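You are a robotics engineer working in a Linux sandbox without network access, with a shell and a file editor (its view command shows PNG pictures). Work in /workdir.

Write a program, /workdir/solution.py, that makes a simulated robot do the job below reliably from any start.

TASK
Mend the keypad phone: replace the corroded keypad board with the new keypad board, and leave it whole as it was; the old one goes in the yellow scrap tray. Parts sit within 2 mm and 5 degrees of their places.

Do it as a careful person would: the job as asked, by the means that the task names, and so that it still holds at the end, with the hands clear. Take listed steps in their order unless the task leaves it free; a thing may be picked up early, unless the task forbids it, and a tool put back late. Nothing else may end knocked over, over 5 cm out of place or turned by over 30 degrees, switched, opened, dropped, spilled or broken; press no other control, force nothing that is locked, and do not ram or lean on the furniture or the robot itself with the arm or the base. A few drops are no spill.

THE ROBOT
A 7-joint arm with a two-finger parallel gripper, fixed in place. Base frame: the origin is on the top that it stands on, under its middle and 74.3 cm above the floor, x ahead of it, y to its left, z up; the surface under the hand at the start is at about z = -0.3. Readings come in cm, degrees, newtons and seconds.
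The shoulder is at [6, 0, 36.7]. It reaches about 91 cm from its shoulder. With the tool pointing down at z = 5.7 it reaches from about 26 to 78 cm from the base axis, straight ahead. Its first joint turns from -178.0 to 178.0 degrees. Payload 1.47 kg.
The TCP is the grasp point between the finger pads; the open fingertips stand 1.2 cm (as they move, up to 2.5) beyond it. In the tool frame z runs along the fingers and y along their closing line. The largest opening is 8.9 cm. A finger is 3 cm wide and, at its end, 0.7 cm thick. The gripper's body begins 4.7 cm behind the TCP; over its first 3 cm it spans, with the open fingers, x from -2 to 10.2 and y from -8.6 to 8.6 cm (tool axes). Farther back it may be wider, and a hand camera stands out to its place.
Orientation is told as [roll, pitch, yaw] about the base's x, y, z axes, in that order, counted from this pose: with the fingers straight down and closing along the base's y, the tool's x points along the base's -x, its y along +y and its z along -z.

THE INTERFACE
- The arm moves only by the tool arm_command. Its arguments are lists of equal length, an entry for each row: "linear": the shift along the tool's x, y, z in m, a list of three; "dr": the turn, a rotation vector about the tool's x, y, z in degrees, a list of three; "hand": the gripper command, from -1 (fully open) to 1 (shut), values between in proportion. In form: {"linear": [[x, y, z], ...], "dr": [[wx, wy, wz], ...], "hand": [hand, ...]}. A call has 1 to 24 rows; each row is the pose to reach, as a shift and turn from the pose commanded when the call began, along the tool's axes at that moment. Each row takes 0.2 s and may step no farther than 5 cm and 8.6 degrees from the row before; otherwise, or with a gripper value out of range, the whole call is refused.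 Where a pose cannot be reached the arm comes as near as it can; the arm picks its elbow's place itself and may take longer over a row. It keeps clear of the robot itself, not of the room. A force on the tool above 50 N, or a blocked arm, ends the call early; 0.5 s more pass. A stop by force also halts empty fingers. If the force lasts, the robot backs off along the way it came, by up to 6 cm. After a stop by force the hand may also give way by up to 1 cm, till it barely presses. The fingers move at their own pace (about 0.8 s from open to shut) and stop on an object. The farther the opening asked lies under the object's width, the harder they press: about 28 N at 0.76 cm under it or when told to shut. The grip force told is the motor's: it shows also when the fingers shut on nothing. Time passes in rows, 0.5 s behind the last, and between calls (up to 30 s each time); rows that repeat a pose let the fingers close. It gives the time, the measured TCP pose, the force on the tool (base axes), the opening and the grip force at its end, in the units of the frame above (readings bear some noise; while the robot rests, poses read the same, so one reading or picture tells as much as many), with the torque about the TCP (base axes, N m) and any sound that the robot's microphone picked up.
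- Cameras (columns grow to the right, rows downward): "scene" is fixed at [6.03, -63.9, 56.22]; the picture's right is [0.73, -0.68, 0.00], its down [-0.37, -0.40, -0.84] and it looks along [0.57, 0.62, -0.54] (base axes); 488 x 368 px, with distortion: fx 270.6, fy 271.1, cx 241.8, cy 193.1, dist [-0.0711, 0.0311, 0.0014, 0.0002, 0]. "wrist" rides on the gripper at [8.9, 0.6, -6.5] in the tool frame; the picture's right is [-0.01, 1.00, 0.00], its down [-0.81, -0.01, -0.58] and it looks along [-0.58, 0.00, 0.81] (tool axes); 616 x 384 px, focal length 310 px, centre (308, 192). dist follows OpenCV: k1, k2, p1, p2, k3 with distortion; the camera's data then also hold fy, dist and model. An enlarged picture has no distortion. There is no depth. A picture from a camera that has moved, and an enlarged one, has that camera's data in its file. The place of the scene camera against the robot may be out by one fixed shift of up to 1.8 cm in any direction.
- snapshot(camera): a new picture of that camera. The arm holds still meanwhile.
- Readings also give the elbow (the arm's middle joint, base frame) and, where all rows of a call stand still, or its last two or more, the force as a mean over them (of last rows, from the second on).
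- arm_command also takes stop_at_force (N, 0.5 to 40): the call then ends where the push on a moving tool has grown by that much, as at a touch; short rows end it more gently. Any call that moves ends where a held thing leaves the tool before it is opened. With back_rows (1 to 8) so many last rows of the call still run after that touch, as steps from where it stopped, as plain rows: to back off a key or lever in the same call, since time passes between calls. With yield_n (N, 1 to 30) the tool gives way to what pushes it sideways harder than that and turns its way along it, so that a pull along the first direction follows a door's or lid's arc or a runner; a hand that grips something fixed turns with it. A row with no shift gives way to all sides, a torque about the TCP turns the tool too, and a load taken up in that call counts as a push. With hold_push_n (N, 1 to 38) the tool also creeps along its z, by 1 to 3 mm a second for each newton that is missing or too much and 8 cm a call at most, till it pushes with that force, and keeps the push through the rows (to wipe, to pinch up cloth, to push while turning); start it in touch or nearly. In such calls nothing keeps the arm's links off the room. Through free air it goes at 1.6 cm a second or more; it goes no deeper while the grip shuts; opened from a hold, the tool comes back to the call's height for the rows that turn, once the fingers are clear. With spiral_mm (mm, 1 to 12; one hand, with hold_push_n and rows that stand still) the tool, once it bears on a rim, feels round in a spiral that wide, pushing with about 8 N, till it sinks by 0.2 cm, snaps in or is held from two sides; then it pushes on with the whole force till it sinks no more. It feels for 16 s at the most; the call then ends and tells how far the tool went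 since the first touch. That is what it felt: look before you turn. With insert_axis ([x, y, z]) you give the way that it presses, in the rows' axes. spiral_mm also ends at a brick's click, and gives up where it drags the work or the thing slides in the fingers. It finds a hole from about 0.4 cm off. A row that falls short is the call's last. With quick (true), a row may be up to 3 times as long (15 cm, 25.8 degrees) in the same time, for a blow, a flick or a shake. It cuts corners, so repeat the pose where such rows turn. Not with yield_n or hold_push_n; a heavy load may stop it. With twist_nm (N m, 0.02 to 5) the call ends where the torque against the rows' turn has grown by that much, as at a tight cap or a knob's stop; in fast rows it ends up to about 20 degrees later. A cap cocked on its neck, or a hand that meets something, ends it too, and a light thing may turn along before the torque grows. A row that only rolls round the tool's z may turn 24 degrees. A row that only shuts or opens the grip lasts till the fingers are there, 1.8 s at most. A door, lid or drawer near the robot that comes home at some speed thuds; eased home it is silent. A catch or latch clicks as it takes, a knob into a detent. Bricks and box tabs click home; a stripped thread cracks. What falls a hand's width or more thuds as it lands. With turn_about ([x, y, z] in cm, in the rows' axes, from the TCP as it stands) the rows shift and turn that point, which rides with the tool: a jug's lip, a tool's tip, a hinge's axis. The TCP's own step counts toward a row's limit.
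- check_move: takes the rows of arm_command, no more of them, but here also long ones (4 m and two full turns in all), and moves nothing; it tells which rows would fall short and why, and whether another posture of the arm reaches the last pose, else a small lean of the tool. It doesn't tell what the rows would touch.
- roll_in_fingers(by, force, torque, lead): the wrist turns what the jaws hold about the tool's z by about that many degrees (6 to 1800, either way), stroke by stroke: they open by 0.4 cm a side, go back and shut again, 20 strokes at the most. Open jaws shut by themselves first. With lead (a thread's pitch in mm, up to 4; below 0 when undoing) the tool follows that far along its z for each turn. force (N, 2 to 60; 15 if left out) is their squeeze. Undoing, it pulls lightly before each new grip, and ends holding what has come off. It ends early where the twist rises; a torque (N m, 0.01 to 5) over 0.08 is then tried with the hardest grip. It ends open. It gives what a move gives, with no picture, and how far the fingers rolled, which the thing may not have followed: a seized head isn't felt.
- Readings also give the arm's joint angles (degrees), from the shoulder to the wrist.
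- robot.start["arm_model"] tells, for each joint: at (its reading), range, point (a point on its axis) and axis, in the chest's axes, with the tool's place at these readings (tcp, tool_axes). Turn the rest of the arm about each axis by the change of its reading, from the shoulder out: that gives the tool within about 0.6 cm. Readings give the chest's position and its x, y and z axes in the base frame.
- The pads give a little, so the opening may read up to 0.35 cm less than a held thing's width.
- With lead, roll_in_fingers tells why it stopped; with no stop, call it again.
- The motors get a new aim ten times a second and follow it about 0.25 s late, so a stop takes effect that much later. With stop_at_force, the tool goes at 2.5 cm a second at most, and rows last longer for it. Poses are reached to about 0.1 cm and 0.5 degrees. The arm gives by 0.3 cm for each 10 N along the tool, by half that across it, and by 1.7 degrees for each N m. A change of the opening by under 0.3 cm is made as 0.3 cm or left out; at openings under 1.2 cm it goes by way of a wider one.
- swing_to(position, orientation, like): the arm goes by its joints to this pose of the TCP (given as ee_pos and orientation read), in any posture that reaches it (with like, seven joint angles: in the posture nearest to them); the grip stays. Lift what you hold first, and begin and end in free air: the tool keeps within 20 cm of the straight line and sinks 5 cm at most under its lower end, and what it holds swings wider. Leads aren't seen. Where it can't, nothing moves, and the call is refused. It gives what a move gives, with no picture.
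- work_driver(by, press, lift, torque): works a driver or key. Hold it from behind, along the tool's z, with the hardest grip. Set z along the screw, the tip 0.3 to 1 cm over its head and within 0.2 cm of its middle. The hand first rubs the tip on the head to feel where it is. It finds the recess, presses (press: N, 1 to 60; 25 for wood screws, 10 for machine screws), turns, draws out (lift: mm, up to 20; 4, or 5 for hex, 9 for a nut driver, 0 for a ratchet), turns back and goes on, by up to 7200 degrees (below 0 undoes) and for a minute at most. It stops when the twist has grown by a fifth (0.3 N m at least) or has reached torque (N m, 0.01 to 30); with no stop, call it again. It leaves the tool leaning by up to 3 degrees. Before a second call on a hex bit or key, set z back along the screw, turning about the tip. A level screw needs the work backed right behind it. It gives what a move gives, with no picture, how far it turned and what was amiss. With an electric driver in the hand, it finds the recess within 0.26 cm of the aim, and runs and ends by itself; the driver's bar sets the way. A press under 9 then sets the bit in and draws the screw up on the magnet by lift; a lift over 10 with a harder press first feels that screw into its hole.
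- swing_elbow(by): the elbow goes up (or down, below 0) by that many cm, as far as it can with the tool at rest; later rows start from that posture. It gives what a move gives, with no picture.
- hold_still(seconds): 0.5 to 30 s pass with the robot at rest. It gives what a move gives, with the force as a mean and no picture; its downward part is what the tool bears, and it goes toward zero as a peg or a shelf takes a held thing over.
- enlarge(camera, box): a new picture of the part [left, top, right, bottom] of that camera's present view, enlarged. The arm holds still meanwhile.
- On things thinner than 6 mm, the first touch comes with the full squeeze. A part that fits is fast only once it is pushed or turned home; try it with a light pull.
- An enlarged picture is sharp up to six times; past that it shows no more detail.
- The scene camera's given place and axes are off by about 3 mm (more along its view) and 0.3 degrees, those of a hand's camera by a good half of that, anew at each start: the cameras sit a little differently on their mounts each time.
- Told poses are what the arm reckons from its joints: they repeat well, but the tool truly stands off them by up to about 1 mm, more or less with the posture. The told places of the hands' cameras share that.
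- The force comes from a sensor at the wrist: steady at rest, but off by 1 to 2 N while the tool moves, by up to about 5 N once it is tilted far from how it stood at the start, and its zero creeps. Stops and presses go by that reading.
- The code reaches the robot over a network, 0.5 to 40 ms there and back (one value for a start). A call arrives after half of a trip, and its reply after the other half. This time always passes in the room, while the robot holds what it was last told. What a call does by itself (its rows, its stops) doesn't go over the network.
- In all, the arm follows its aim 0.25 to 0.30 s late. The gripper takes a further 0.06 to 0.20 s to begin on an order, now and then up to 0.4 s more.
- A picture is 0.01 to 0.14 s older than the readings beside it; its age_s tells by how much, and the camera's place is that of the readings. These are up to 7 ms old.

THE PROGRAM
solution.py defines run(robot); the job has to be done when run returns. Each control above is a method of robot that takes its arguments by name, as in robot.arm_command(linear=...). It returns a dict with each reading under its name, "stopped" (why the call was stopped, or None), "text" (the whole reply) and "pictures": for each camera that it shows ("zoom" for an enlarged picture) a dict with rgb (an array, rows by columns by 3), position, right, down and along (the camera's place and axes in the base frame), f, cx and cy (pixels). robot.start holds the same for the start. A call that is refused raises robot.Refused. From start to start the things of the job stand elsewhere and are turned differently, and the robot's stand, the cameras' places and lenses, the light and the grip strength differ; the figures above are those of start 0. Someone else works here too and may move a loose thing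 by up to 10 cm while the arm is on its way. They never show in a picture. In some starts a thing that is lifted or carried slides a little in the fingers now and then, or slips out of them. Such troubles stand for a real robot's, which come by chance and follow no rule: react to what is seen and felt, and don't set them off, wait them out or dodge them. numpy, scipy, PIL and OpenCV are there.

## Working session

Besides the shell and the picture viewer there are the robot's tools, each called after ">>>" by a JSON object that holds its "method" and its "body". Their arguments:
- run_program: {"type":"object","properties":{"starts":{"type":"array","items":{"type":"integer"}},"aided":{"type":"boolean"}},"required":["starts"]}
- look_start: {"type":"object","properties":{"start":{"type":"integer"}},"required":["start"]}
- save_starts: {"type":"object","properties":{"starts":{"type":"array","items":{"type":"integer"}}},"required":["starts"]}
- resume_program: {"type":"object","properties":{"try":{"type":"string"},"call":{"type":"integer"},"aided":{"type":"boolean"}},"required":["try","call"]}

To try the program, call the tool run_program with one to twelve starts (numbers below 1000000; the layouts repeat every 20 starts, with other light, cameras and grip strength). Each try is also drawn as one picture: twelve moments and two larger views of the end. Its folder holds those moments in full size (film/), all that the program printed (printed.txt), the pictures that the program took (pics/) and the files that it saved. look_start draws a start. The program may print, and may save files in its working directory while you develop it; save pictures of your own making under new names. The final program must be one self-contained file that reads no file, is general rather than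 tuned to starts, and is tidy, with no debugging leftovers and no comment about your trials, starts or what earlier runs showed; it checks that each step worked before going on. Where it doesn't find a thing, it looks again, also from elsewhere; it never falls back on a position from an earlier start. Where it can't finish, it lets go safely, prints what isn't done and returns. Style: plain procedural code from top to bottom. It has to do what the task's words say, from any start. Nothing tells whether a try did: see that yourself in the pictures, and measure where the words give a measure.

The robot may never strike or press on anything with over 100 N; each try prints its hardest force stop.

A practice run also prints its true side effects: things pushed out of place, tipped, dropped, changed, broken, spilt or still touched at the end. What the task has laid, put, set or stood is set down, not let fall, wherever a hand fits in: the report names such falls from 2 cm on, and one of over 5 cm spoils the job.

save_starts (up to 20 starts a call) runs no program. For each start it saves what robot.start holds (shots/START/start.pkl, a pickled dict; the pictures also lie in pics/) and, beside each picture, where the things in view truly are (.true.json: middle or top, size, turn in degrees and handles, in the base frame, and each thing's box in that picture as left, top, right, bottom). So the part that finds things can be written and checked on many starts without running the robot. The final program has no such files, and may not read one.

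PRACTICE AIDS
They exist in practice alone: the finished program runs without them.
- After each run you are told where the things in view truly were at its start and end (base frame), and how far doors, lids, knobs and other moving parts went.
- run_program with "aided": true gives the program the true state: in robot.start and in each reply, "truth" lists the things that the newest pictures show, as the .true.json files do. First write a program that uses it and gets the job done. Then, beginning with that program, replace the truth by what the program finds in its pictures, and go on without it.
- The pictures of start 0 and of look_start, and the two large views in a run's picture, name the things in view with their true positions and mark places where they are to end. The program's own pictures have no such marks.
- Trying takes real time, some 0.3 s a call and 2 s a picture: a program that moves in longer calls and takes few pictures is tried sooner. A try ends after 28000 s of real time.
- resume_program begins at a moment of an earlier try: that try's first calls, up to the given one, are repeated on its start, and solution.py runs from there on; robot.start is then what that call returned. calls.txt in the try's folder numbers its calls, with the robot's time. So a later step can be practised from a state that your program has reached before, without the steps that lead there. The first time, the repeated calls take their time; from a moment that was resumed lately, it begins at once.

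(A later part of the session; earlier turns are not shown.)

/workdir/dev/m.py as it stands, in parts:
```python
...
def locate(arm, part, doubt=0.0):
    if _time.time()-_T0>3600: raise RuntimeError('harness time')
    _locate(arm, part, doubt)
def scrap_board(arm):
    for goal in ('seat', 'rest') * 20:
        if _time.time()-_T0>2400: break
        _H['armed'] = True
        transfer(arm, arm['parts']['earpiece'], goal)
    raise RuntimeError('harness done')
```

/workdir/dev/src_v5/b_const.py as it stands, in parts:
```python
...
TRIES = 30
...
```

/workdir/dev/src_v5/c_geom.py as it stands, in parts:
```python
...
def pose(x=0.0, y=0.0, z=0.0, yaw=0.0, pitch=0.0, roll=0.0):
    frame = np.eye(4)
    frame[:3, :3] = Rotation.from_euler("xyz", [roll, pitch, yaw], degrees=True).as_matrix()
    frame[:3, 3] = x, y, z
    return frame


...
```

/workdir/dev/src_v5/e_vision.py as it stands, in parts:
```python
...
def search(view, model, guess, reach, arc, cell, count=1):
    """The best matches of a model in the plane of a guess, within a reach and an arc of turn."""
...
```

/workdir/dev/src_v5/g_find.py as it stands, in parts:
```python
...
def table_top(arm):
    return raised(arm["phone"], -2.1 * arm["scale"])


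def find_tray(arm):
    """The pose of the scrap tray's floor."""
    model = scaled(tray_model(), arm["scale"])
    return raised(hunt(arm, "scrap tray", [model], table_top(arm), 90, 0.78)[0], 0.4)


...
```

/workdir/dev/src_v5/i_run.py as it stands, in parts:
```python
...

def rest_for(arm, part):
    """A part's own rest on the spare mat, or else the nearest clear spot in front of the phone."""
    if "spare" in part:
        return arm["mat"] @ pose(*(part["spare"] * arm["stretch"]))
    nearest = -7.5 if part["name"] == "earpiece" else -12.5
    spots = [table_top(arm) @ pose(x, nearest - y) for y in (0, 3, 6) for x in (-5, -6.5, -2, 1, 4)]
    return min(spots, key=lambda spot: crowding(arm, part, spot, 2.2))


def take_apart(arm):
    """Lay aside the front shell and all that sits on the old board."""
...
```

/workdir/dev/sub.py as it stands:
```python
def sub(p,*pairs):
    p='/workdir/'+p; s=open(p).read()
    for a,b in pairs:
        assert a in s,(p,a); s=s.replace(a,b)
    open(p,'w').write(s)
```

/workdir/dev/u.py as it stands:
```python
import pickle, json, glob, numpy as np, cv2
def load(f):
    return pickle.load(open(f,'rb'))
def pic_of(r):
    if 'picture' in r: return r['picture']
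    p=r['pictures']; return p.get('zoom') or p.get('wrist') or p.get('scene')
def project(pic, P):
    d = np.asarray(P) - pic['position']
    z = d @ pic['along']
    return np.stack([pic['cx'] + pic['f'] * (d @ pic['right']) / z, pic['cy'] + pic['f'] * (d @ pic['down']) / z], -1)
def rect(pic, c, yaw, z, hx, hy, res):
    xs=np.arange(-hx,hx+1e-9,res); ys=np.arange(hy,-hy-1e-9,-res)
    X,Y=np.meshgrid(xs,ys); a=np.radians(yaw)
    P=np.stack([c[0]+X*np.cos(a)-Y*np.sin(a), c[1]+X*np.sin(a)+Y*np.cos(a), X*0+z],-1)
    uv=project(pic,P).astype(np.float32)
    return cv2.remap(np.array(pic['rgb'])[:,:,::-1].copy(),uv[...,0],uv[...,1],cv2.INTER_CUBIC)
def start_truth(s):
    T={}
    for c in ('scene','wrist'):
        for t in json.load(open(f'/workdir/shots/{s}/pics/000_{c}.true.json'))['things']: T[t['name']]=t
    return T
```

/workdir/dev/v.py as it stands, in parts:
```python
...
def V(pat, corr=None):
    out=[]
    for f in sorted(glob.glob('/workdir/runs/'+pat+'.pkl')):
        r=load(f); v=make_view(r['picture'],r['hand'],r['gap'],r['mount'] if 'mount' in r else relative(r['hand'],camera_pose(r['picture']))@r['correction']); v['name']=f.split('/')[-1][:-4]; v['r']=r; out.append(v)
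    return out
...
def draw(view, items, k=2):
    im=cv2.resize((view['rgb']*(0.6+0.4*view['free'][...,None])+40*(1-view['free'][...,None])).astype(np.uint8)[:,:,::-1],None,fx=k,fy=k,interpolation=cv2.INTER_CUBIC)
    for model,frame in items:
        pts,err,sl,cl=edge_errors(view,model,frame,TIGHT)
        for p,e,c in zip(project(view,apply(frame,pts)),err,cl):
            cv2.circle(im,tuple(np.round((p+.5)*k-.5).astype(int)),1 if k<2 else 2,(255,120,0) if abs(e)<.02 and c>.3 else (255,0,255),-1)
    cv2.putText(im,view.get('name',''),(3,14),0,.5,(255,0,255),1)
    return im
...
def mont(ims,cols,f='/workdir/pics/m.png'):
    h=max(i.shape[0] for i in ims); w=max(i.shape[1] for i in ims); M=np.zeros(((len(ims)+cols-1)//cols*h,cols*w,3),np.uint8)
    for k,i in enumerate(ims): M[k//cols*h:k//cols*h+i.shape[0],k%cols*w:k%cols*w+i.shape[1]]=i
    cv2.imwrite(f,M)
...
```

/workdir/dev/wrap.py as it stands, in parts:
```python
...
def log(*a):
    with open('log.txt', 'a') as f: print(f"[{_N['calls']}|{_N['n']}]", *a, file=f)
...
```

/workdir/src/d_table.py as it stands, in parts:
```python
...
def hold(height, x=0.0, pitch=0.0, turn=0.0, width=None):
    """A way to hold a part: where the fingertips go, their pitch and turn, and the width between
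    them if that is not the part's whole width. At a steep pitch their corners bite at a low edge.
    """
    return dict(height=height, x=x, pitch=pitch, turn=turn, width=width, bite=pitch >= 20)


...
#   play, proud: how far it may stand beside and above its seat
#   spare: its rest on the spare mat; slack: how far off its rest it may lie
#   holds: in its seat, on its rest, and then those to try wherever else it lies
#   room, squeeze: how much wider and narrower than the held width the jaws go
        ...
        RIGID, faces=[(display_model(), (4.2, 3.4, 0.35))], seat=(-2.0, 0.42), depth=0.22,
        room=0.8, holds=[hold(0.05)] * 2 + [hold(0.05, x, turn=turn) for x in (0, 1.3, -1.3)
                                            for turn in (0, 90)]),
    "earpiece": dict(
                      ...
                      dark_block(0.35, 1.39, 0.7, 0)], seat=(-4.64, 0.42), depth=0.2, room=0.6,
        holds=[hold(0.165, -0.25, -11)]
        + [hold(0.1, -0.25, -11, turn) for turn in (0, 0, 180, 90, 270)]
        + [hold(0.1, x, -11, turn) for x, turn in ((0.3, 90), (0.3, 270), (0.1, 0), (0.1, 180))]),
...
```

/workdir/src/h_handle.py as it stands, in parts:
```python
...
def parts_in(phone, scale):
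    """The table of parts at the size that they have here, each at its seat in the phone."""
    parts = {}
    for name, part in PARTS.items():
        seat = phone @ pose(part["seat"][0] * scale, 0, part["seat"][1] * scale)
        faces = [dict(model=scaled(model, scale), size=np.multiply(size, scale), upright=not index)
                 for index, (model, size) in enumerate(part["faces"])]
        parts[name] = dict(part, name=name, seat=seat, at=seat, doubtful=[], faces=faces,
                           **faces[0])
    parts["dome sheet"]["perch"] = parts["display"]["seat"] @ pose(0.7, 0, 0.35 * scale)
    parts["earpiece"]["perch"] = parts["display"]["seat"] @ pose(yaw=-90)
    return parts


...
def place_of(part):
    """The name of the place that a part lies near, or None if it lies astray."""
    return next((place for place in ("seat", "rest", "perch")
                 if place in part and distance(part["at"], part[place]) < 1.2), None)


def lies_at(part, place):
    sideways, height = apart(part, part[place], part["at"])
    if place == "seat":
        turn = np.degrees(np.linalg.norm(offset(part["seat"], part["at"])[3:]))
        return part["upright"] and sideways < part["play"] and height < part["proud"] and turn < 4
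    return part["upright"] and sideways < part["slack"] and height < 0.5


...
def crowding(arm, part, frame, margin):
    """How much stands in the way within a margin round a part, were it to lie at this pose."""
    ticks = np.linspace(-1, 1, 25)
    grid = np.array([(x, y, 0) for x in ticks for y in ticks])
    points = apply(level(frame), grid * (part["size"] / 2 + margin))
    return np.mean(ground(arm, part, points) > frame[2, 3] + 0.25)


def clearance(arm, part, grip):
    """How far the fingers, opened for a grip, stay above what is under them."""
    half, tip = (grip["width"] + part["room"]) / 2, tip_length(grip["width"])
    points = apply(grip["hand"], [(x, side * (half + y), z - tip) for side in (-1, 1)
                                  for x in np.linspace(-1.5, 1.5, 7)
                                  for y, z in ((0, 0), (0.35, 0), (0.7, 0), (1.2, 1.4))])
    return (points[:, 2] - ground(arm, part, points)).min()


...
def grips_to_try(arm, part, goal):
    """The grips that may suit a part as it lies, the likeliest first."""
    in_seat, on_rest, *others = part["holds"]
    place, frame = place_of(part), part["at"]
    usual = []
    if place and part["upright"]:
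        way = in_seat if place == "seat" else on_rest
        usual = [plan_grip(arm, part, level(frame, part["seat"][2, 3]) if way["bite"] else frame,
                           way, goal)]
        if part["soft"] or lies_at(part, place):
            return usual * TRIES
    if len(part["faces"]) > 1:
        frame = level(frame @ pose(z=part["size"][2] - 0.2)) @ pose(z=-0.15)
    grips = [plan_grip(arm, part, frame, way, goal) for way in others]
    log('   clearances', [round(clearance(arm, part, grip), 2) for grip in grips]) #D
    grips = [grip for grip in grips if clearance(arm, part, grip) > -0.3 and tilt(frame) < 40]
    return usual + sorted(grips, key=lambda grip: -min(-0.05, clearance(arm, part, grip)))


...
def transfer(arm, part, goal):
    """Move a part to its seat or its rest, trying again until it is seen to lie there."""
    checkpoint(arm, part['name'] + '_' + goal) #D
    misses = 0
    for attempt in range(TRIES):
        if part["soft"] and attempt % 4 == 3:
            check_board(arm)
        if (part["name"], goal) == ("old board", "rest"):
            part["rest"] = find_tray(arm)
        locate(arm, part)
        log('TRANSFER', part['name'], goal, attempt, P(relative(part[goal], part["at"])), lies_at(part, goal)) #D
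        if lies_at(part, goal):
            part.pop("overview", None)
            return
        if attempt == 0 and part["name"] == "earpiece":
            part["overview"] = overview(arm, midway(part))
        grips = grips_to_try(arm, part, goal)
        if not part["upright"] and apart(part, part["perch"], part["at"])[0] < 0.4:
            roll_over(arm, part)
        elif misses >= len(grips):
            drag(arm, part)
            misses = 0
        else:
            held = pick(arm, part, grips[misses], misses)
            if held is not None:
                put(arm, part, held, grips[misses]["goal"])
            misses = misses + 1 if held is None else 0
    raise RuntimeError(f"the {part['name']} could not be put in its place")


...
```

```bash
cd /workdir; bash dev/L 054_start311 | sed -n '/^\[3[56][0-9]/,/^\[484/p' | sed 's/np.float64//g' | grep -v measure | cut -c1-220 | head -60; sed -n '440,475p' runs/054_start311/calls.txt; ls runs/054_start311 | grep -v pkl
```

```text
[354|69] LOCATE display [.012 -.002 -.019 -.269 . -.] .81 True .4
[354|69] TRUE small display [50.0, 16.6, 2.7] [4.4, 3.6, .4] -134.0 0 [2.6, 2.9]
[354|69] TRANSFER display rest 0 [2.915 12.498 2.632 -.269 . -.] False
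[360|69] miss [-.004 -.021 .013 .211 -.1 .1] [26.8, 31.8, -5.3, 127.1, 7.2, 21.5, -30.4]
[361|69] grip .004 .013 [49.99, 16.67, 5.07] [.1, -.1, -134.0] F [.3, -.3, -.1] gap 3.56 grip 18.0 []
[364|70] below 0
[364|70] up [49.99, 16.68, 6.12] [.1, -.1, -134.0] F [.4, -.1, -.4] gap 3.56 grip 18.6 []
[364|70] TRUE small display [50.0, 16.7, 3.8] [4.4, 3.6, .4] -134.0 0 [3.6, 4.0]
[365|70] STOPPED [43.1, 27.4, 5.48] [.2, -.2, -134.0] F [.5, -.3, -.2] gap 2.79 grip .2 ['stopped in row 14: the held thing left the tool; t']
[365|70] CARRY STOPPED
[365|70] TRUE small display [43.3, 26.9, .1] [4.4, 3.6, .4] -143.0 0 [-.1, .3]
[367|71] below 0
[378|74] LOCATE display [.218 .453 -.431 -8.99 . -.] .85 True .4
[378|74] TRUE small display [43.3, 26.9, .1] [4.4, 3.6, .4] -143.0 0 [-.1, .3]
[387|77] TRANSFER display rest 1 [.193 .526 -.029 -9.071 -. -.] True
[396|80] LOCATE earpiece [-.048 -.035 .059 -.118 . -.] .74 True .4
[396|80] TRUE oblong earpiece [51.9, 18.6, 2.7] [.7, 1.5, .4] -134.0 0 [2.6, 2.9]
[396|80] TRANSFER earpiece rest 0 [-2.912 7.465 2.671 -.118 . -.] False
[410|81] miss [-.009 .024 .02 -.039 -.2 -.208] [30.3, 37.6, -7.3, 112.4, .7, 40.7, -22.3]
[411|81] grip .067 .018 [51.44, 18.18, 5.53] [-.2, -11.2, -134.1] F [.3, -.3, .1] gap 1.4 grip 16.4 []
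[414|82] below 0
[414|82] up [51.4, 18.16, 6.63] [-.2, -11.2, -134.1] F [.2, -.4, -.1] gap 1.4 grip 16.7 []
[414|82] TRUE oblong earpiece [51.9, 18.7, 3.8] [.7, 1.5, .4] -133.0 1 [3.6, 4.0]
[418|83] below 0
[420|83] hover [-.012 .001 .381 -.197 -.004 -.196] [35.7, 34.7, -5.2, 123.9, .5, 32.5, -15.2]
[421|83] down [44.08, 21.28, 2.89] [-.2, -11.2, -134.1] F [.1, -.3, .4] gap 1.4 grip 16.0 ['stopped in row 6: the force on the tool changed by']
[422|83] at [.051 -.064 .031 -.197 -.004 -.196]
[433|86] LOCATE earpiece [.061 -.04 .027 .836 . .] .71 True .4
[433|86] TRUE oblong earpiece [44.5, 21.8, .1] [.7, 1.5, .4] -133.0 0 [-.1, .3]
[433|86] TRANSFER earpiece rest 1 [.061 -.04 .013 .836 . .] True
[442|89] LOCATE earpiece [-.014 -.009 .027 .523 -. .] .72 True .4
[442|89] TRUE oblong earpiece [44.5, 21.8, .1] [.7, 1.5, .4] -133.0 0 [-.1, .3]
[442|89] TRANSFER earpiece seat 0 [2.911 -7.549 -2.614 1.359 . .] False
[451|90] BLOCKED [44.16, 21.6, 4.54] [-.5, -11.0, -132.5] F [-.2, -1.1, 3.2] gap 2.08 grip .1 ['stopped in row 4: the force on the tool changed by']
[461|93] LOCATE earpiece [.033 .018 -.012 .172 -. .] .72 True .4
[461|93] TRUE oblong earpiece [44.5, 21.8, .1] [.7, 1.5, .4] -133.0 0 [-.1, .3]
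[461|93] TRANSFER earpiece seat 1 [2.943 -7.53 -2.621 1.531 -. .] False
[472|96] LOCATE earpiece [.006 -.017 -.031 -.701 . -.] .75 True .4
[472|96] TRUE oblong earpiece [44.5, 21.8, .1] [.7, 1.5, .4] -133.0 0 [-.1, .3]
[472|96] TRANSFER earpiece seat 2 [2.95 -7.547 -2.636 .831 . .] False
440 572.5 s arm_command
441 573.5 s hold_still
442 573.5 s enlarge
443 576.6 s arm_command
444 578.8 s arm_command
445 579.8 s hold_still
446 579.8 s snapshot
447 582.1 s arm_command
448 583.9 s arm_command
449 586.0 s arm_command
450 587.0 s arm_command
451 588.3 s arm_command
452 589.2 s arm_command
453 591.0 s arm_command
454 592.0 s hold_still
455 592.0 s enlarge
456 593.1 s arm_command
457 594.1 s hold_still
458 594.2 s enlarge
459 595.7 s arm_command
460 596.7 s hold_still
461 596.7 s enlarge
462 598.3 s arm_command
463 600.1 s arm_command
464 601.8 s arm_command
465 602.8 s hold_still
466 602.8 s enlarge
467 604.0 s arm_command
468 605.0 s hold_still
469 605.0 s enlarge
470 606.5 s arm_command
471 607.6 s hold_still
472 607.6 s enlarge
473 609.2 s arm_command
474 611.0 s arm_command
475 611.7 s arm_command
calls.txt
film
film.png
log.txt
pics
printed.txt
solution.py
state_display_rest_345.st
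state_dome_sheet_rest_166.st
state_earpiece_rest_387.st
state_earpiece_seat_433.st
state_front_shell_rest_75.st
state_keymat_rest_116.st
```

View /workdir/runs/054_start311/film.png

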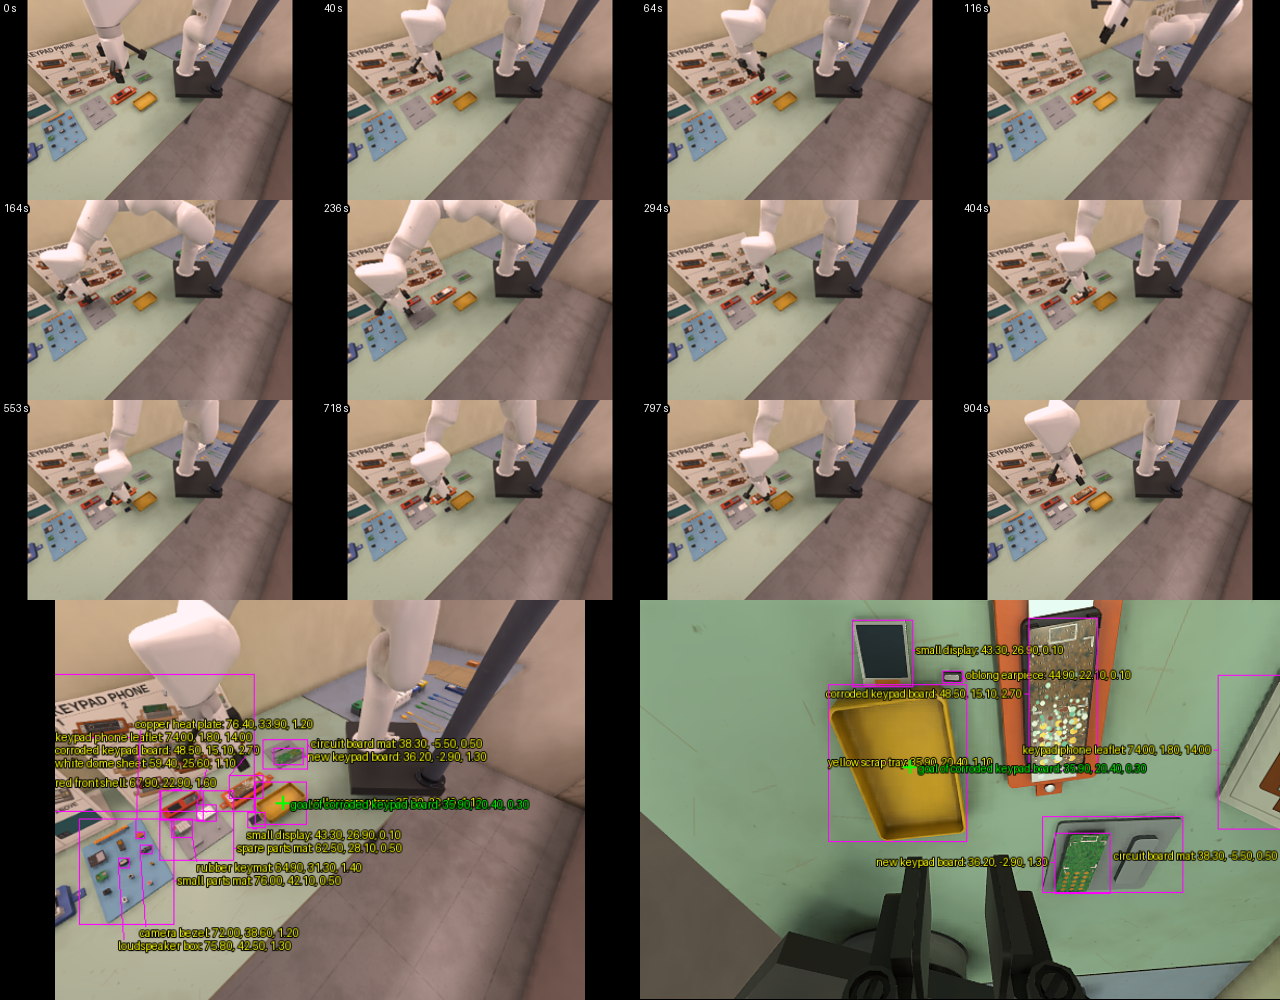

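```bash
cd /workdir && head -c 1500 runs/054_start311/log.txt; echo; ls runs/054_start311/pics | grep -E '^44[0-9]|^45[0-9]' 
```

```text
[8|3] hunt phone 0.78 0.92 [  48.424   15.257    1.8   -134.333]
[14|4] cal 0.92 [  48.525   15.016    2.239 -133.938    0.023    0.285]
[17|5] cal 0.9 [  48.507   15.04     2.326 -133.919    0.036    0.153]
[20|6] cal 0.86 [  48.438   15.203    2.337 -133.975   -0.055    0.124]
[23|7] cal 0.84 [  48.422   15.171    2.278 -133.968    0.015    0.056]
[26|8] cal 0.93 [  48.581   15.237    2.255 -134.001    0.065   -0.132]
[29|9] cal 0.93 [  48.594   15.261    2.337 -134.008    0.049   -0.164]
[32|10] cal 0.88 [  48.662   15.147    2.337 -133.969    0.027   -0.181]
[35|11] cal 0.9 [  48.669   15.124    2.257 -133.984    0.04    -0.191]
[40|11] felt [49.1, 15.7, 5.58] [0.1, -0.2, -134.1] F [-0.6, -0.6, 0.5] gap 3.44 grip 0.1 []
[41|11] CAL [  48.547   15.15     2.498 -133.942    0.03    -0.093] 1.0481780244625696 [ 0.108  0.079  0.018 -0.027  0.016  0.086] touch -0.3758159173548288
[47|13] hunt spare mat 0.66 0.86 [  62.375   28.227    1.147 -133.942]
[51|15] hunt scrap tray 0.84 0.97 [  33.009   20.308   -0.079 -135.37 ]
[55|17] hunt new board 0.5 0.43 [  71.124    6.543    1.074 -146.527]
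[57|18] hunt new board 0.45 0.47 [71.201  6.557  1.074 34.266]
[63|20] hunt new board 0.74 0.84 [  36.171   -2.922    1.074 -141.734]
[75|23]   measure new board 3 [-0.063 -0.041 -0.03   0.418] 0.76 free [-0.069 -0.04  -0.025  0.402 -0.059 -0.343] 0.77 bow 0.0
[75|23] LOCATE new board [-0.063 -0.041 -0.03   0.418 -0.    -0.   ] 0.76 True 0.3
[75|23]    TRUE new keypad board [36.2, -2.9, 1.3] [
443_wrist.json
443_wrist.png
457_zoom.json
457_zoom.png
```

```bash
cd /workdir && cat > dev/t32.py <<'E'
import glob,re,numpy as np
n=0
for f in sorted(glob.glob('/workdir/runs/*/log.txt')):
    L=[l for l in open(f) if 'hunt scrap tray' in l]
    P=[]
    for l in L:
        m=re.search(r'tray (\S+) (\S+) \[(.*)\]',l)
        if float(m[2])>.78: P.append([float(x) for x in m[3].split()])
    if len(P)>1:
        n+=1
        P=np.array(P); d=np.linalg.norm(P[:,:2]-P[0,:2],axis=1)
        if d.max()>1: print(f.split('/')[-2], d.round(1), (P[:,3]-P[0,3]).round())
print(n)
E
python dev/t32.py
```

```text
051_start218 [0.  0.1 2.3] [0. 0. 0.]
58
```

```bash
cd /workdir && sed -n 40,80p src/d_shapes.py; cat dev/sub.py; cat dev/build.py; cat dev/tail.py | head -60; cat > dev/t33.py <<'E'
import json,glob,numpy as np
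for d in sorted(glob.glob('/workdir/shots/*'),key=lambda s:int(s.split('/')[-1]))[:20]:
    T={}
    for f in glob.glob(d+'/pics/*.true.json'):
        j=json.load(open(f))
        for t in (j if isinstance(j,list) else j.get('things',[])): T[t['name']]=t
    if d.endswith('/0'): print(list(T.values())[0], list(T))
E
python dev/t33.py
```

```text
def key_grid(x):
    return [(x + 0.8 * row, 1.1 * column) for row in range(-2, 3) for column in (-1, 0, 1)]


def shell_model():
    return np.vstack([outline(0, 0, 0.93, 11.2, 4.7, 0.53), outline(-2.2, 0, 0.95, 3.38, 2.98),
                      outline(-4.65, 0, 0.95, 0.16, 1.19), outline(2.94, 0, 0.95, 4.07, 3.36)])


def keymat_model():
    base = outline(0, 0, 0.14, 4.6, 3.8, 0.06, wall=0.09)
    return np.vstack([outline(x, y, 0.45, 0.748, 1.04, 0.06, 1, limit=0.12)
                      for x, y in key_grid(0.2)] + [base[base[:, 0] < 2.0]])


def dome_model():
    return np.vstack([disc(x, y, 0.11, 0.25, 0) for x, y in key_grid(0.2)]
                     + [outline(0, 0, 0.08, 4.6, 3.81, 0, 1, wall=0.04)])


def display_model():
    return np.vstack([outline(-0.2, 0, 0.35, 3.4, 3.0, 0, -1), outline(1.86, 0, 0.35, 0.49, 1.8),
                      outline(0, 0, 0.33, 4.21, 3.4, 0.1, limit=0.01)])


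def earpiece_model():
    return np.vstack([outline(0, 0, 0.35, 0.365, 1.0, 0.07, 1, pitch=0.08),
                      outline(0, 0, 0.32, 0.7, 1.41, 0.13, -1, wall=0.28, pitch=0.08)])


def dark_block(length, width, height, corner):
    """The edge model and size of the earpiece with a plain face up; its ends count as its sides."""
    sides, ends = (outline(0, 0, height, length, width, corner, -1, height - 0.04, pitch=side / 16)
                   for side in (width, length))
    model = np.vstack([sides[np.abs(sides[:, 3]) > 0.7], ends[np.abs(ends[:, 4]) > 0.7]])
    return model, (length, width, height)


def board_model():
def sub(p,*pairs):
    p='/workdir/'+p; s=open(p).read()
    for a,b in pairs:
        assert a in s,(p,a); s=s.replace(a,b)
    open(p,'w').write(s)
"""build.py final | dev | exp [state.pkl]   (exp appends dev/m.py; state is embedded as _STATE)"""
import sys,glob,re,base64
mode=sys.argv[1]
src=''.join(open(f).read() for f in sorted(glob.glob('/workdir/src/*.py')))
if mode=='final':
    src=''.join(l for l in src.splitlines(True) if not l.rstrip().endswith('#D'))
else:
    src+=open('/workdir/dev/wrap.py').read()
    if len(sys.argv)>2: src+=f"\nimport base64\n_STATE=_pickle.loads(base64.b64decode({base64.b64encode(open(sys.argv[2],'rb').read())!r}))\n"
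    if mode=='exp': src+=open('/workdir/dev/m.py').read()
    src+=open('/workdir/dev/tail.py').read()
compile(src,'solution.py','exec')
open('/workdir/solution.py','w').write(src)


_run = run
def run(robot):
    if '_STATE' in globals(): robot.start['pictures'] = robot.snapshot(camera='wrist')['pictures']
    _run(_Spy(robot))
{'name': 'new keypad board', 'centre': [64.6, 26.2, 1.1], 'size': [10.4, 4.0, 0.5], 'yaw': -6.0, 'tilt': 0, 'foot_top_z': [0.9, 1.4], 'box': [188, 164, 212, 173]} ['new keypad board', 'rubber keymat', 'red front shell', 'yellow scrap tray', 'spare parts mat', 'keypad phone leaflet']
```

```bash
cd /workdir && cat > dev/t33.py <<'E'
import json,glob,numpy as np
for d in sorted(glob.glob('/workdir/shots/*'),key=lambda s:int(s.split('/')[-1])):
    T={}
    for f in glob.glob(d+'/pics/*.true.json'):
        j=json.load(open(f))
        for t in (j if isinstance(j,list) else j.get('things',[])): T[t['name']]=t
    s=[t for n,t in T.items() if 'front shell' in n]
    if not s: continue
    s=s[0]; a=np.radians(s['yaw']); R=np.array([[np.cos(a),np.sin(a)],[-np.sin(a),np.cos(a)]])
    out=[]
    for n,t in T.items():
        p=R@(np.array(t['centre'][:2])-s['centre'][:2])
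        if p[1]<-8 and 'tray' in n or (p[1]<-8 and abs(p[0]+5)<20): out.append((n,p.round(1).tolist()))
    q=np.array(s['centre'][:2])+R.T@[-5,-15.5]
    print(d.split('/')[-1], 'spot',q.round(0), 'r',np.hypot(q[0]-6,q[1]).round(), out)
E
python dev/t33.py | head -24; cat > dev/t31.py <<'E'
exec(open('/workdir/dev/v.py').read())
vs=[V('053_start314/*old*insp')[:1] or V('053_start314/*board_insp')[3:4], V('053_start314/*board_insp')[12:13]]
mont([draw(v[0],[],1) for v in vs],2)
E
python dev/t31.py
```

```text
Traceback (most recent call last):
  File "/workdir/dev/t33.py", line 12, in <module>
    p=R@(np.array(t['centre'][:2])-s['centre'][:2])
                  ~^^^^^^^^^^
KeyError: 'centre'
```

View /workdir/pics/m.png

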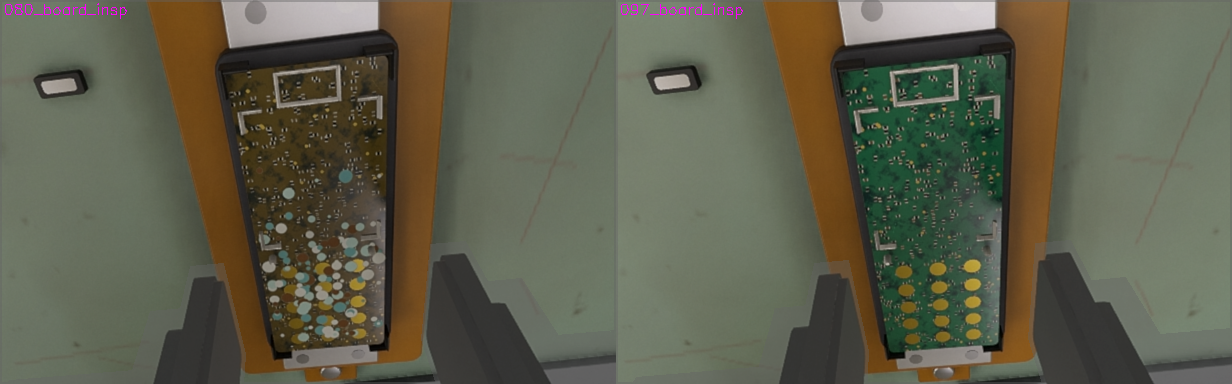

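```bash
cd /workdir && sed -i "s/for n,t in T.items():\$/for n,t in [(n,t) for n,t in T.items() if 'centre' in t]:/" dev/t33.py && python dev/t33.py | head -22
cat > /tmp/e.py <<'E'
import sys; sys.path.insert(0,'/workdir/dev')
from sub import sub
sub('src/h_handle.py',
('''parts["earpiece"]["perch"] = parts["display"]["seat"] @ pose(yaw=-90)''',
 '''parts["earpiece"]["perch"] = parts["dome sheet"]["seat"] @ pose(0.25, 0.6, yaw=-90)'''),
('''        if part["soft"] or lies_at(part, place):
            return usual * TRIES
''','''        if part["soft"] or lies_at(part, place) and not on_table(part):
            return usual * TRIES
'''),
('''def lies_at(part, place):''','''def on_table(part):
    return "aside" in part and place_of(part) in ("rest", None)


def lies_at(part, place):'''),
('''def clearance(arm, part, grip):''','''def rest_for(arm, part):
    """A part's own rest on the spare mat, or else the nearest clear spot in front of the phone."""
    if "spare" in part:
        return arm["mat"] @ pose(*(part["spare"] * arm["stretch"]))
    spots = [table_top(arm) @ pose(x, -part["aside"] - y)
             for y in (0, 3, 6) for x in (-5, -6.5, -8, -2, 1, 4)]
    return min(spots, key=lambda spot: crowding(arm, part, spot, 2.2))


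def clearance(arm, part, grip):'''),
('''        if (part["name"], goal) == ("old board", "rest"):
            part["rest"] = find_tray(arm)
''','''        hindered = misses == 2 and on_table(part)
        if hindered or (part["name"], goal) == ("old board", "rest"):
            arm["parts"]["old board"]["rest"] = find_tray(arm)
        if hindered:
            part["rest"] = rest_for(arm, part)
            part.pop("overview", None)
'''))
sub('src/i_run.py',
('''def rest_for(arm, part):
    """A part's own rest on the spare mat, or else the nearest clear spot in front of the phone."""
    if "spare" in part:
        return arm["mat"] @ pose(*(part["spare"] * arm["stretch"]))
    nearest = -7.5 if part["name"] == "earpiece" else -12.5
    spots = [table_top(arm) @ pose(x, nearest - y) for y in (0, 3, 6) for x in (-5, -6.5, -2, 1, 4)]
    return min(spots, key=lambda spot: crowding(arm, part, spot, 2.2))


''',''))
sub('src/d_table.py',
('''#   spare: its rest on the spare mat; slack: how far off its rest it may lie
''','''#   spare: its rest on the spare mat, or aside: how far in front of the phone it rests
#   slack: how far off its rest it may lie
'''),
('''        room=0.8, holds=[hold(0.05)] * 2 + [hold(0.05, x, turn=turn) for x in (0, 1.3, -1.3)
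                                            for turn in (0, 90)]),''',
'''        aside=14.0, room=0.8,
        holds=[hold(0.05)] * 2 + [hold(0.05, x, turn=turn) for x in (0, 1.3, -1.3)
                                  for turn in (0, 90)]),'''),
('''        holds=[hold(0.165, -0.25, -11)]
''','''        aside=7.5, holds=[hold(0.165, -0.25, -11)]
'''))
E
python /tmp/e.py; cat dev/wrap.py; cat dev/m_drop2.py | head -40
```

```text
0 spot [39.  9.] r 34.0 []
1 spot [43. 34.] r 50.0 [('yellow scrap tray', [10.4, -13.8])]
2 spot [38. 28.] r 42.0 []
3 spot [38. 36.] r 47.0 [('yellow scrap tray', [11.6, -16.7])]
4 spot [40.  9.] r 36.0 [('yellow scrap tray', [14.7, -8.0])]
5 spot [42. 34.] r 49.0 [('yellow scrap tray', [6.3, -21.3])]
6 spot [34. 23.] r 37.0 [('yellow scrap tray', [10.0, -10.9])]
7 spot [43. 26.] r 45.0 [('yellow scrap tray', [8.7, -14.3])]
8 spot [41. 11.] r 36.0 []
9 spot [36. 24.] r 38.0 [('yellow scrap tray', [12.5, -13.9])]
10 spot [35. 33.] r 44.0 [('yellow scrap tray', [14.9, -16.9])]
11 spot [41. 29.] r 46.0 [('yellow scrap tray', [7.2, -14.9])]
12 spot [47. 27.] r 49.0 [('yellow scrap tray', [20.9, -15.2])]
13 spot [41. 33.] r 48.0 []
14 spot [37. 37.] r 48.0 []
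15 spot [43.  7.] r 38.0 []
16 spot [ 44. -20.] r 43.0 []
17 spot [43. 28.] r 46.0 [('yellow scrap tray', [8.8, -16.5])]
18 spot [43. 25.] r 45.0 [('yellow scrap tray', [5.3, -12.3])]
19 spot [36. 35.] r 46.0 [('yellow scrap tray', [10.1, -18.7])]


# ================================================================ development wrapper
import pickle as _pickle
np.set_printoptions(precision=3, suppress=True, linewidth=170)
_N = {'n': 0, 'tag': 'x', 'calls': 0, 'truth': {}}
def P(f): return np.r_[f[:3, 3], angles(f)]
def tag(t): _N['tag'] = t
def log(*a):
    with open('log.txt', 'a') as f: print(f"[{_N['calls']}|{_N['n']}]", *a, file=f)
def brief(arm, t=''):
    r = arm['reading']
    extra = [l[:50] for l in r['text'].split('\n') if l.split(':')[0] not in ('t','ee_pos','orientation','ft_force','torque','finger_gap','grasp_force','joint angles','elbow','chest position','chest axes',"joints allow a turn about the tool's z of", 'mean force', 'stops so far')]
    log(t, r['ee_pos'], r['orientation'], 'F', r['ft_force'], 'gap', r['finger_gap'], 'grip', r['grasp_force'], extra)
_make_view = make_view
def make_view(picture, hand, gap, mount):
    _N['n'] += 1
    _pickle.dump(dict(picture=picture, hand=hand, gap=gap, mount=mount, truth=dict(_N['truth']), call=_N['calls']), open(f"{_N['n']:03d}_{_N['tag']}.pkl", 'wb'))
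    return _make_view(picture, hand, gap, mount)
class _Spy:
    def __init__(self, robot):
        self._r = robot; self._note(robot.start)
    def _note(self, r):
        if isinstance(r, dict) and r.get('truth'):
            t = r['truth']; t = t.get('things', t) if isinstance(t, dict) else t
            _N['truth'].update({x['name']: x for x in t})
    def __getattr__(self, k):
        v = getattr(self._r, k)
        if k in ('start', 'Refused'): return v
        def call(**kw):
            r = v(**kw); _N['calls'] += 1; self._note(r); return r
        return call
def true_pose(name):
    t = _N['truth'][name]; return t
def show_truth(*words):
    for k, t in _N['truth'].items():
        if any(w in k for w in words) and 'mat' not in k.split() and 'speaker' not in k: log('   TRUE', *t.values())
def checkpoint(arm, name):
    st = {k: v for k, v in arm.items() if k not in ('robot', 'lens', 'reading', 'parts', 'board', 'load')}
    st.update(_poses={k: {q: p[q] for q in ('at', 'seat', 'rest', 'pattern') if q in p} for k, p in arm['parts'].items()}, _calls=_N['calls'], _step=_N['step'], _board=arm['board']['name'], _name=name)
    _pickle.dump(st, open(f"state_{name.replace(' ','_')}_{_N['calls']}.st", 'wb'))
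def restore(robot):
    _N['calls'] = _STATE['_calls']
    arm = connect(robot); arm.update(_STATE); arm['parts'] = parts_in(arm['phone'], arm['scale'])
    for k, f in _STATE['_poses'].items(): arm['parts'][k].update(f)
    arm['board'] = arm['parts'][_STATE['_board']]
    arm['skip'] = [k for k, p in arm['parts'].items() if 'rest' in p and not _STATE['_name'].startswith(k)]
    return arm
_SEED=5; _WHO={"keymat":.7,"dome sheet":.7,"front shell":.6}; TRIES=14

import random as _random
_put = put; _DROPS = {}
def put(arm, part, held, goal):
    key = (part['name'], goal); rnd = _random.Random(str((key, round(arm['scale'], 2), _DROPS.get(key, 0), _SEED)))
    if goal in ('seat', 'rest') and _DROPS.get(key, 0) < 1 and rnd.random() < _WHO.get(part['name'], 0):
        _DROPS[key] = _DROPS.get(key, 0) + 1
        cruise = part['cruise'] if place_of(part) else CRUISE
        up = lambda f: raised(f, max(0, arm['phone'][2, 3] + cruise - f[2, 3]))
        a, b = up(arm['aim']), up(raised(part[goal] @ np.linalg.inv(held), part['depth'] + .55)); k = rnd.uniform(.05, .95)
        glide(arm, a, 1.5); glide(arm, a @ nudge(offset(a, b) * k) @ pose(yaw=rnd.uniform(-15, 15)), 1.5)
        if part['name'] == 'earpiece':
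            c = arm['aim'] @ held; glide(arm, raised(c @ pose(pitch=rnd.uniform(-14, 0), roll=rnd.uniform(-15, 15)) @ np.linalg.inv(held), 1.0), 1.5)
        carried = arm['aim'] @ held
        set_gap(arm, part['width'] + .8); log('HARNESS DROP', key, round(k, 2))
        part['at'] = level(carried, table_top(arm)[2, 3] + 0.4) @ pose(rnd.uniform(-2, 2), rnd.uniform(-1, 1))
        return let_go(arm)
    _DROPS[key] = 1
    return _put(arm, part, held, goal)
import time as _time; _T0=_time.time(); _locate=locate
def locate(arm, part):
    if _time.time()-_T0>3300: raise RuntimeError('harness time')
    _locate(arm, part)
```

```bash
cd /workdir && cat > /tmp/e.py <<'E'
import sys; sys.path.insert(0,'/workdir/dev')
from sub import sub
sub('src/h_handle.py',
('''        if part["soft"] or lies_at(part, place) and not on_table(part):
''','''        if part["soft"] or lies_at(part, place):
'''),
('''def on_table(part):
    return "aside" in part and place_of(part) in ("rest", None)


''',''),
('''        hindered = misses == 2 and on_table(part)
        if hindered or (part["name"], goal) == ("old board", "rest"):
            arm["parts"]["old board"]["rest"] = find_tray(arm)
        if hindered:
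            part["rest"] = rest_for(arm, part)
            part.pop("overview", None)
''','''        hemmed_in = "aside" in part and misses == 2 and place_of(part) == "rest"
        if hemmed_in or (part["name"], goal) == ("old board", "rest"):
            arm["parts"]["old board"]["rest"] = find_tray(arm)
        if hemmed_in:
            part["rest"], misses = rest_for(arm, part), 0
'''))
sub('dev/m.py',("_time.time()-_T0>2400","_time.time()-_T0>1800"),("_T0>3600","_T0>2700"))
E
python /tmp/e.py; python dev/build.py exp; awk 'length>100 && !/#D$/' src/*.py
```

```text
(no output)
```

>>> {"method": "run_program", "body": {"starts": [304,305,311,312,317,301], "aided": true}}

```text
start 304: the program ran to its end; ended at 3205 s after 2369 calls; force stops 0; side effects: none; picture: runs/055_start304/film.png
truly, at the start (base frame, cm): new keypad board middle [68.7, 28.7, 0.9], turned -1.0 degrees; rubber keymat middle [48.3, 24.7, 2.4], turned -1.0 degrees; red front shell middle [45.6, 24.7, 2.1], turned -1.0 degrees; yellow scrap tray top [60.2, 16.4, 0.0], turned 10.0 degrees; yellow scrap tray middle [60.2, 16.4, 0.6], turned 10.0 degrees
truly, at the end (base frame, cm): new keypad board middle [68.7, 28.7, 0.9], turned -1.0 degrees; small display middle [40.5, 10.8, -0.2], turned -1.0 degrees; white dome sheet middle [30.4, 25.3, 0.8], turned -1.0 degrees; rubber keymat middle [23.2, 25.5, 1.0], turned -1.0 degrees; red front shell middle [26.9, 33.7, 1.2], turned -1.0 degrees; corroded keypad board middle [45.7, 24.9, 2.3], turned -2.0 degrees; yellow scrap tray top [60.2, 16.4, 0.0], turned 10.0 degrees; yellow scrap tray middle [60.2, 16.4, 0.6], turned 10.0 degrees; circuit board mat middle [68.8, 32.4, 0.2], turned -1.0 degrees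; keypad phone leaflet middle [48.0, 52.2, 12.0], turned -1.0 degrees; spare parts mat middle [26.7, 26.1, 0.2], turned -1.0 degrees
Stopped: the earpiece was not found. Not done: scrap the old board, rebuild it on the new board, close the shell.

start 305: the program ran to its end; ended at 2694 s after 2078 calls; force stops 0; side effects: none; picture: runs/055_start305/film.png
truly, at the start (base frame, cm): new keypad board middle [36.7, 3.0, 1.2], turned -132.0 degrees; rubber keymat middle [47.5, 17.8, 2.4], turned -134.0 degrees; red front shell middle [49.3, 19.6, 2.1], turned -134.0 degrees; yellow scrap tray top [29.6, 29.8, 0.1], turned -161.0 degrees; yellow scrap tray middle [29.6, 29.8, 0.8], turned -161.0 degrees; circuit board mat middle [39.5, 0.5, 0.4], turned -132.0 degrees
truly, at the end (base frame, cm): new keypad board middle [36.7, 3.0, 1.2], turned -132.0 degrees; oblong earpiece middle [46.8, 18.4, 2.2], turned 139.0 degrees; small display middle [42.8, 33.2, -0.1], turned -135.0 degrees; white dome sheet middle [60.5, 30.3, 1.0], turned -134.0 degrees; rubber keymat middle [65.5, 35.4, 1.2], turned -134.0 degrees; red front shell middle [68.8, 27.2, 1.4], turned -134.0 degrees; corroded keypad board middle [50.1, 19.1, 2.4], turned -138.0 degrees; yellow scrap tray top [29.6, 29.8, 0.1], turned -161.0 degrees; circuit board mat middle [39.5, 0.5, 0.4], turned -132.0 degrees; yellow scrap tray middle [29.6, 29.8, 0.8], turned -161.0 degrees; spare parts mat middle [63.3, 32.5, 0.4], turned -134.0 degrees; keypad phone leaflet middle [74.6, 3.8, 13.8], turned -134.0 degrees; camera bezel middle [72.6, 42.7, 1.0], turned -134.0 degrees
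Stopped: the earpiece could not be put in its place. Not done: scrap the old board, rebuild it on the new board, close the shell.

start 311: the program ran to its end; ended at 2391 s after 2002 calls; force stops 0; side effects: none; picture: runs/055_start311/film.png
truly, at the start (base frame, cm): new keypad board middle [36.2, -2.9, 1.3], turned -141.0 degrees; rubber keymat middle [46.6, 13.1, 2.9], turned -134.0 degrees; red front shell middle [48.6, 15.1, 2.6], turned -134.0 degrees; yellow scrap tray top [32.9, 20.3, 0.3], turned -136.0 degrees; yellow scrap tray middle [32.9, 20.3, 1.1], turned -136.0 degrees; spare parts mat middle [62.5, 28.1, 0.5], turned -134.0 degrees; circuit board mat middle [38.3, -5.5, 0.5], turned -141.0 degrees; camera bezel middle [72.0, 38.6, 1.2], turned -134.0 degrees
truly, at the end (base frame, cm): new keypad board middle [36.2, -2.9, 1.3], turned -141.0 degrees; oblong earpiece middle [57.2, 24.4, 0.6], turned -110.0 degrees; small display middle [41.9, 28.4, 0.1], turned -134.0 degrees; white dome sheet middle [59.6, 26.1, 1.1], turned -148.0 degrees; rubber keymat middle [64.9, 31.2, 1.4], turned -134.0 degrees; red front shell middle [68.0, 22.7, 1.6], turned -134.0 degrees; corroded keypad board middle [48.5, 15.2, 2.7], turned -134.0 degrees; yellow scrap tray top [32.9, 20.3, 0.3], turned -136.0 degrees; spare parts mat middle [62.5, 28.1, 0.5], turned -134.0 degrees; keypad phone leaflet middle [74.0, 1.8, 14.0], turned -136.0 degrees; camera bezel middle [72.0, 38.6, 1.2], turned -134.0 degrees; copper heat plate middle [76.4, 33.9, 1.2], turned -134.0 degrees; yellow scrap tray middle [32.9, 20.3, 1.1], turned -136.0 degrees; narrow cover plate middle [79.7, 37.4, 1.2], turned -134.0 degrees; loudspeaker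 box middle [75.8, 42.5, 1.3], turned -134.0 degrees; small parts mat middle [76.0, 42.1, 0.5], turned -134.0 degrees
Stopped: harness time. Not done: scrap the old board, rebuild it on the new board, close the shell.

start 312: the program ran to its end; ended at 1865 s after 1485 calls; force stops 0; side effects: none; picture: runs/055_start312/film.png
truly, at the start (base frame, cm): new keypad board middle [42.3, -1.8, 1.4], turned -137.0 degrees; rubber keymat middle [52.3, 10.8, 2.6], turned -136.0 degrees; red front shell middle [54.1, 12.6, 2.3], turned -136.0 degrees; yellow scrap tray top [28.5, 9.0, 0.2], turned -140.0 degrees; circuit board mat middle [44.7, -4.4, 0.5], turned -137.0 degrees; keypad phone leaflet middle [69.9, -7.9, 12.2], turned -137.0 degrees; yellow scrap tray middle [28.5, 9.0, 0.9], turned -140.0 degrees
truly, at the end (base frame, cm): new keypad board middle [42.3, -1.8, 1.4], turned -137.0 degrees; oblong earpiece middle [52.5, 21.4, 0.0], turned -136.0 degrees; small display middle [42.9, 23.7, 0.0], turned -136.0 degrees; white dome sheet middle [65.4, 22.7, 1.2], turned -135.0 degrees; rubber keymat middle [71.2, 28.3, 1.3], turned -135.0 degrees; red front shell middle [73.5, 20.2, 1.5], turned -135.0 degrees; corroded keypad board middle [54.1, 12.6, 2.4], turned -136.0 degrees; yellow scrap tray top [28.5, 9.0, 0.2], turned -140.0 degrees; yellow scrap tray middle [28.5, 9.0, 0.9], turned -140.0 degrees; circuit board mat middle [44.7, -4.4, 0.5], turned -137.0 degrees; spare parts mat middle [68.4, 25.2, 0.5], turned -136.0 degrees; keypad phone leaflet middle [69.9, -7.9, 12.2], turned -137.0 degrees
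Stopped: harness done. Not done: scrap the old board, rebuild it on the new board, close the shell.

start 317: the program ran to its end; ended at 1856 s after 1560 calls; force stops 0; side effects: none; picture: runs/055_start317/film.png
truly, at the start (base frame, cm): new keypad board middle [38.5, -0.3, 0.5], turned -133.0 degrees; rubber keymat middle [47.8, 11.9, 1.9], turned -136.0 degrees; red front shell middle [49.7, 13.8, 1.6], turned -136.0 degrees; yellow scrap tray top [31.9, 19.5, -0.6], turned -118.0 degrees; yellow scrap tray middle [31.9, 19.5, 0.1], turned -118.0 degrees; circuit board mat middle [41.0, -2.6, -0.4], turned -133.0 degrees; spare parts mat middle [64.2, 26.1, -0.4], turned -136.0 degrees; keypad phone leaflet middle [64.2, -9.7, 12.8], turned -135.0 degrees
truly, at the end (base frame, cm): new keypad board middle [38.5, -0.3, 0.5], turned -133.0 degrees; oblong earpiece middle [48.2, 22.7, -0.8], turned -135.0 degrees; small display middle [43.7, 27.4, -0.8], turned -137.0 degrees; white dome sheet middle [61.2, 23.9, 0.2], turned -137.0 degrees; rubber keymat middle [66.7, 29.0, 0.4], turned -137.0 degrees; red front shell middle [69.7, 20.4, 0.6], turned -136.0 degrees; corroded keypad board middle [50.3, 13.2, 1.8], turned -136.0 degrees; yellow scrap tray top [31.9, 19.5, -0.6], turned -118.0 degrees; yellow scrap tray middle [31.9, 19.5, 0.1], turned -118.0 degrees; circuit board mat middle [41.0, -2.6, -0.4], turned -133.0 degrees; spare parts mat middle [64.2, 26.1, -0.4], turned -136.0 degrees; keypad phone leaflet middle [64.2, -9.7, 12.8], turned -135.0 degrees
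Stopped: harness done. Not done: scrap the old board, rebuild it on the new board, close the shell.

start 301: the program ran to its end; ended at 1722 s after 1395 calls; force stops 0; side effects: none; picture: runs/055_start301/film.png
truly, at the start (base frame, cm): new keypad board middle [42.1, 1.3, 1.2], turned -133.0 degrees; rubber keymat middle [50.7, 17.9, 2.7], turned -128.0 degrees; red front shell middle [52.4, 20.2, 2.4], turned -128.0 degrees; yellow scrap tray top [35.1, 20.5, 0.1], turned -151.0 degrees; circuit board mat middle [44.7, -1.2, 0.4], turned -133.0 degrees; keypad phone leaflet middle [72.6, 2.3, 12.5], turned -129.0 degrees; yellow scrap tray middle [35.1, 20.5, 0.9], turned -151.0 degrees
truly, at the end (base frame, cm): new keypad board middle [42.1, 1.3, 1.2], turned -133.0 degrees; oblong earpiece middle [55.4, 24.0, 2.5], turned 52.0 degrees; small display middle [44.5, 32.7, -0.1], turned -128.0 degrees; white dome sheet middle [62.1, 31.6, 1.0], turned -129.0 degrees; rubber keymat middle [67.1, 37.8, 1.2], turned -128.0 degrees; red front shell middle [70.7, 29.9, 1.5], turned -128.0 degrees; corroded keypad board middle [52.4, 20.2, 2.5], turned -128.0 degrees; yellow scrap tray top [35.1, 20.5, 0.1], turned -151.0 degrees; yellow scrap tray middle [35.1, 20.5, 0.9], turned -151.0 degrees; keypad phone leaflet middle [72.6, 2.3, 12.5], turned -129.0 degrees; spare parts mat middle [65.0, 34.5, 0.4], turned -128.0 degrees; circuit board mat middle [44.7, -1.2, 0.4], turned -133.0 degrees
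Stopped: harness done. Not done: scrap the old board, rebuild it on the new board, close the shell.
```

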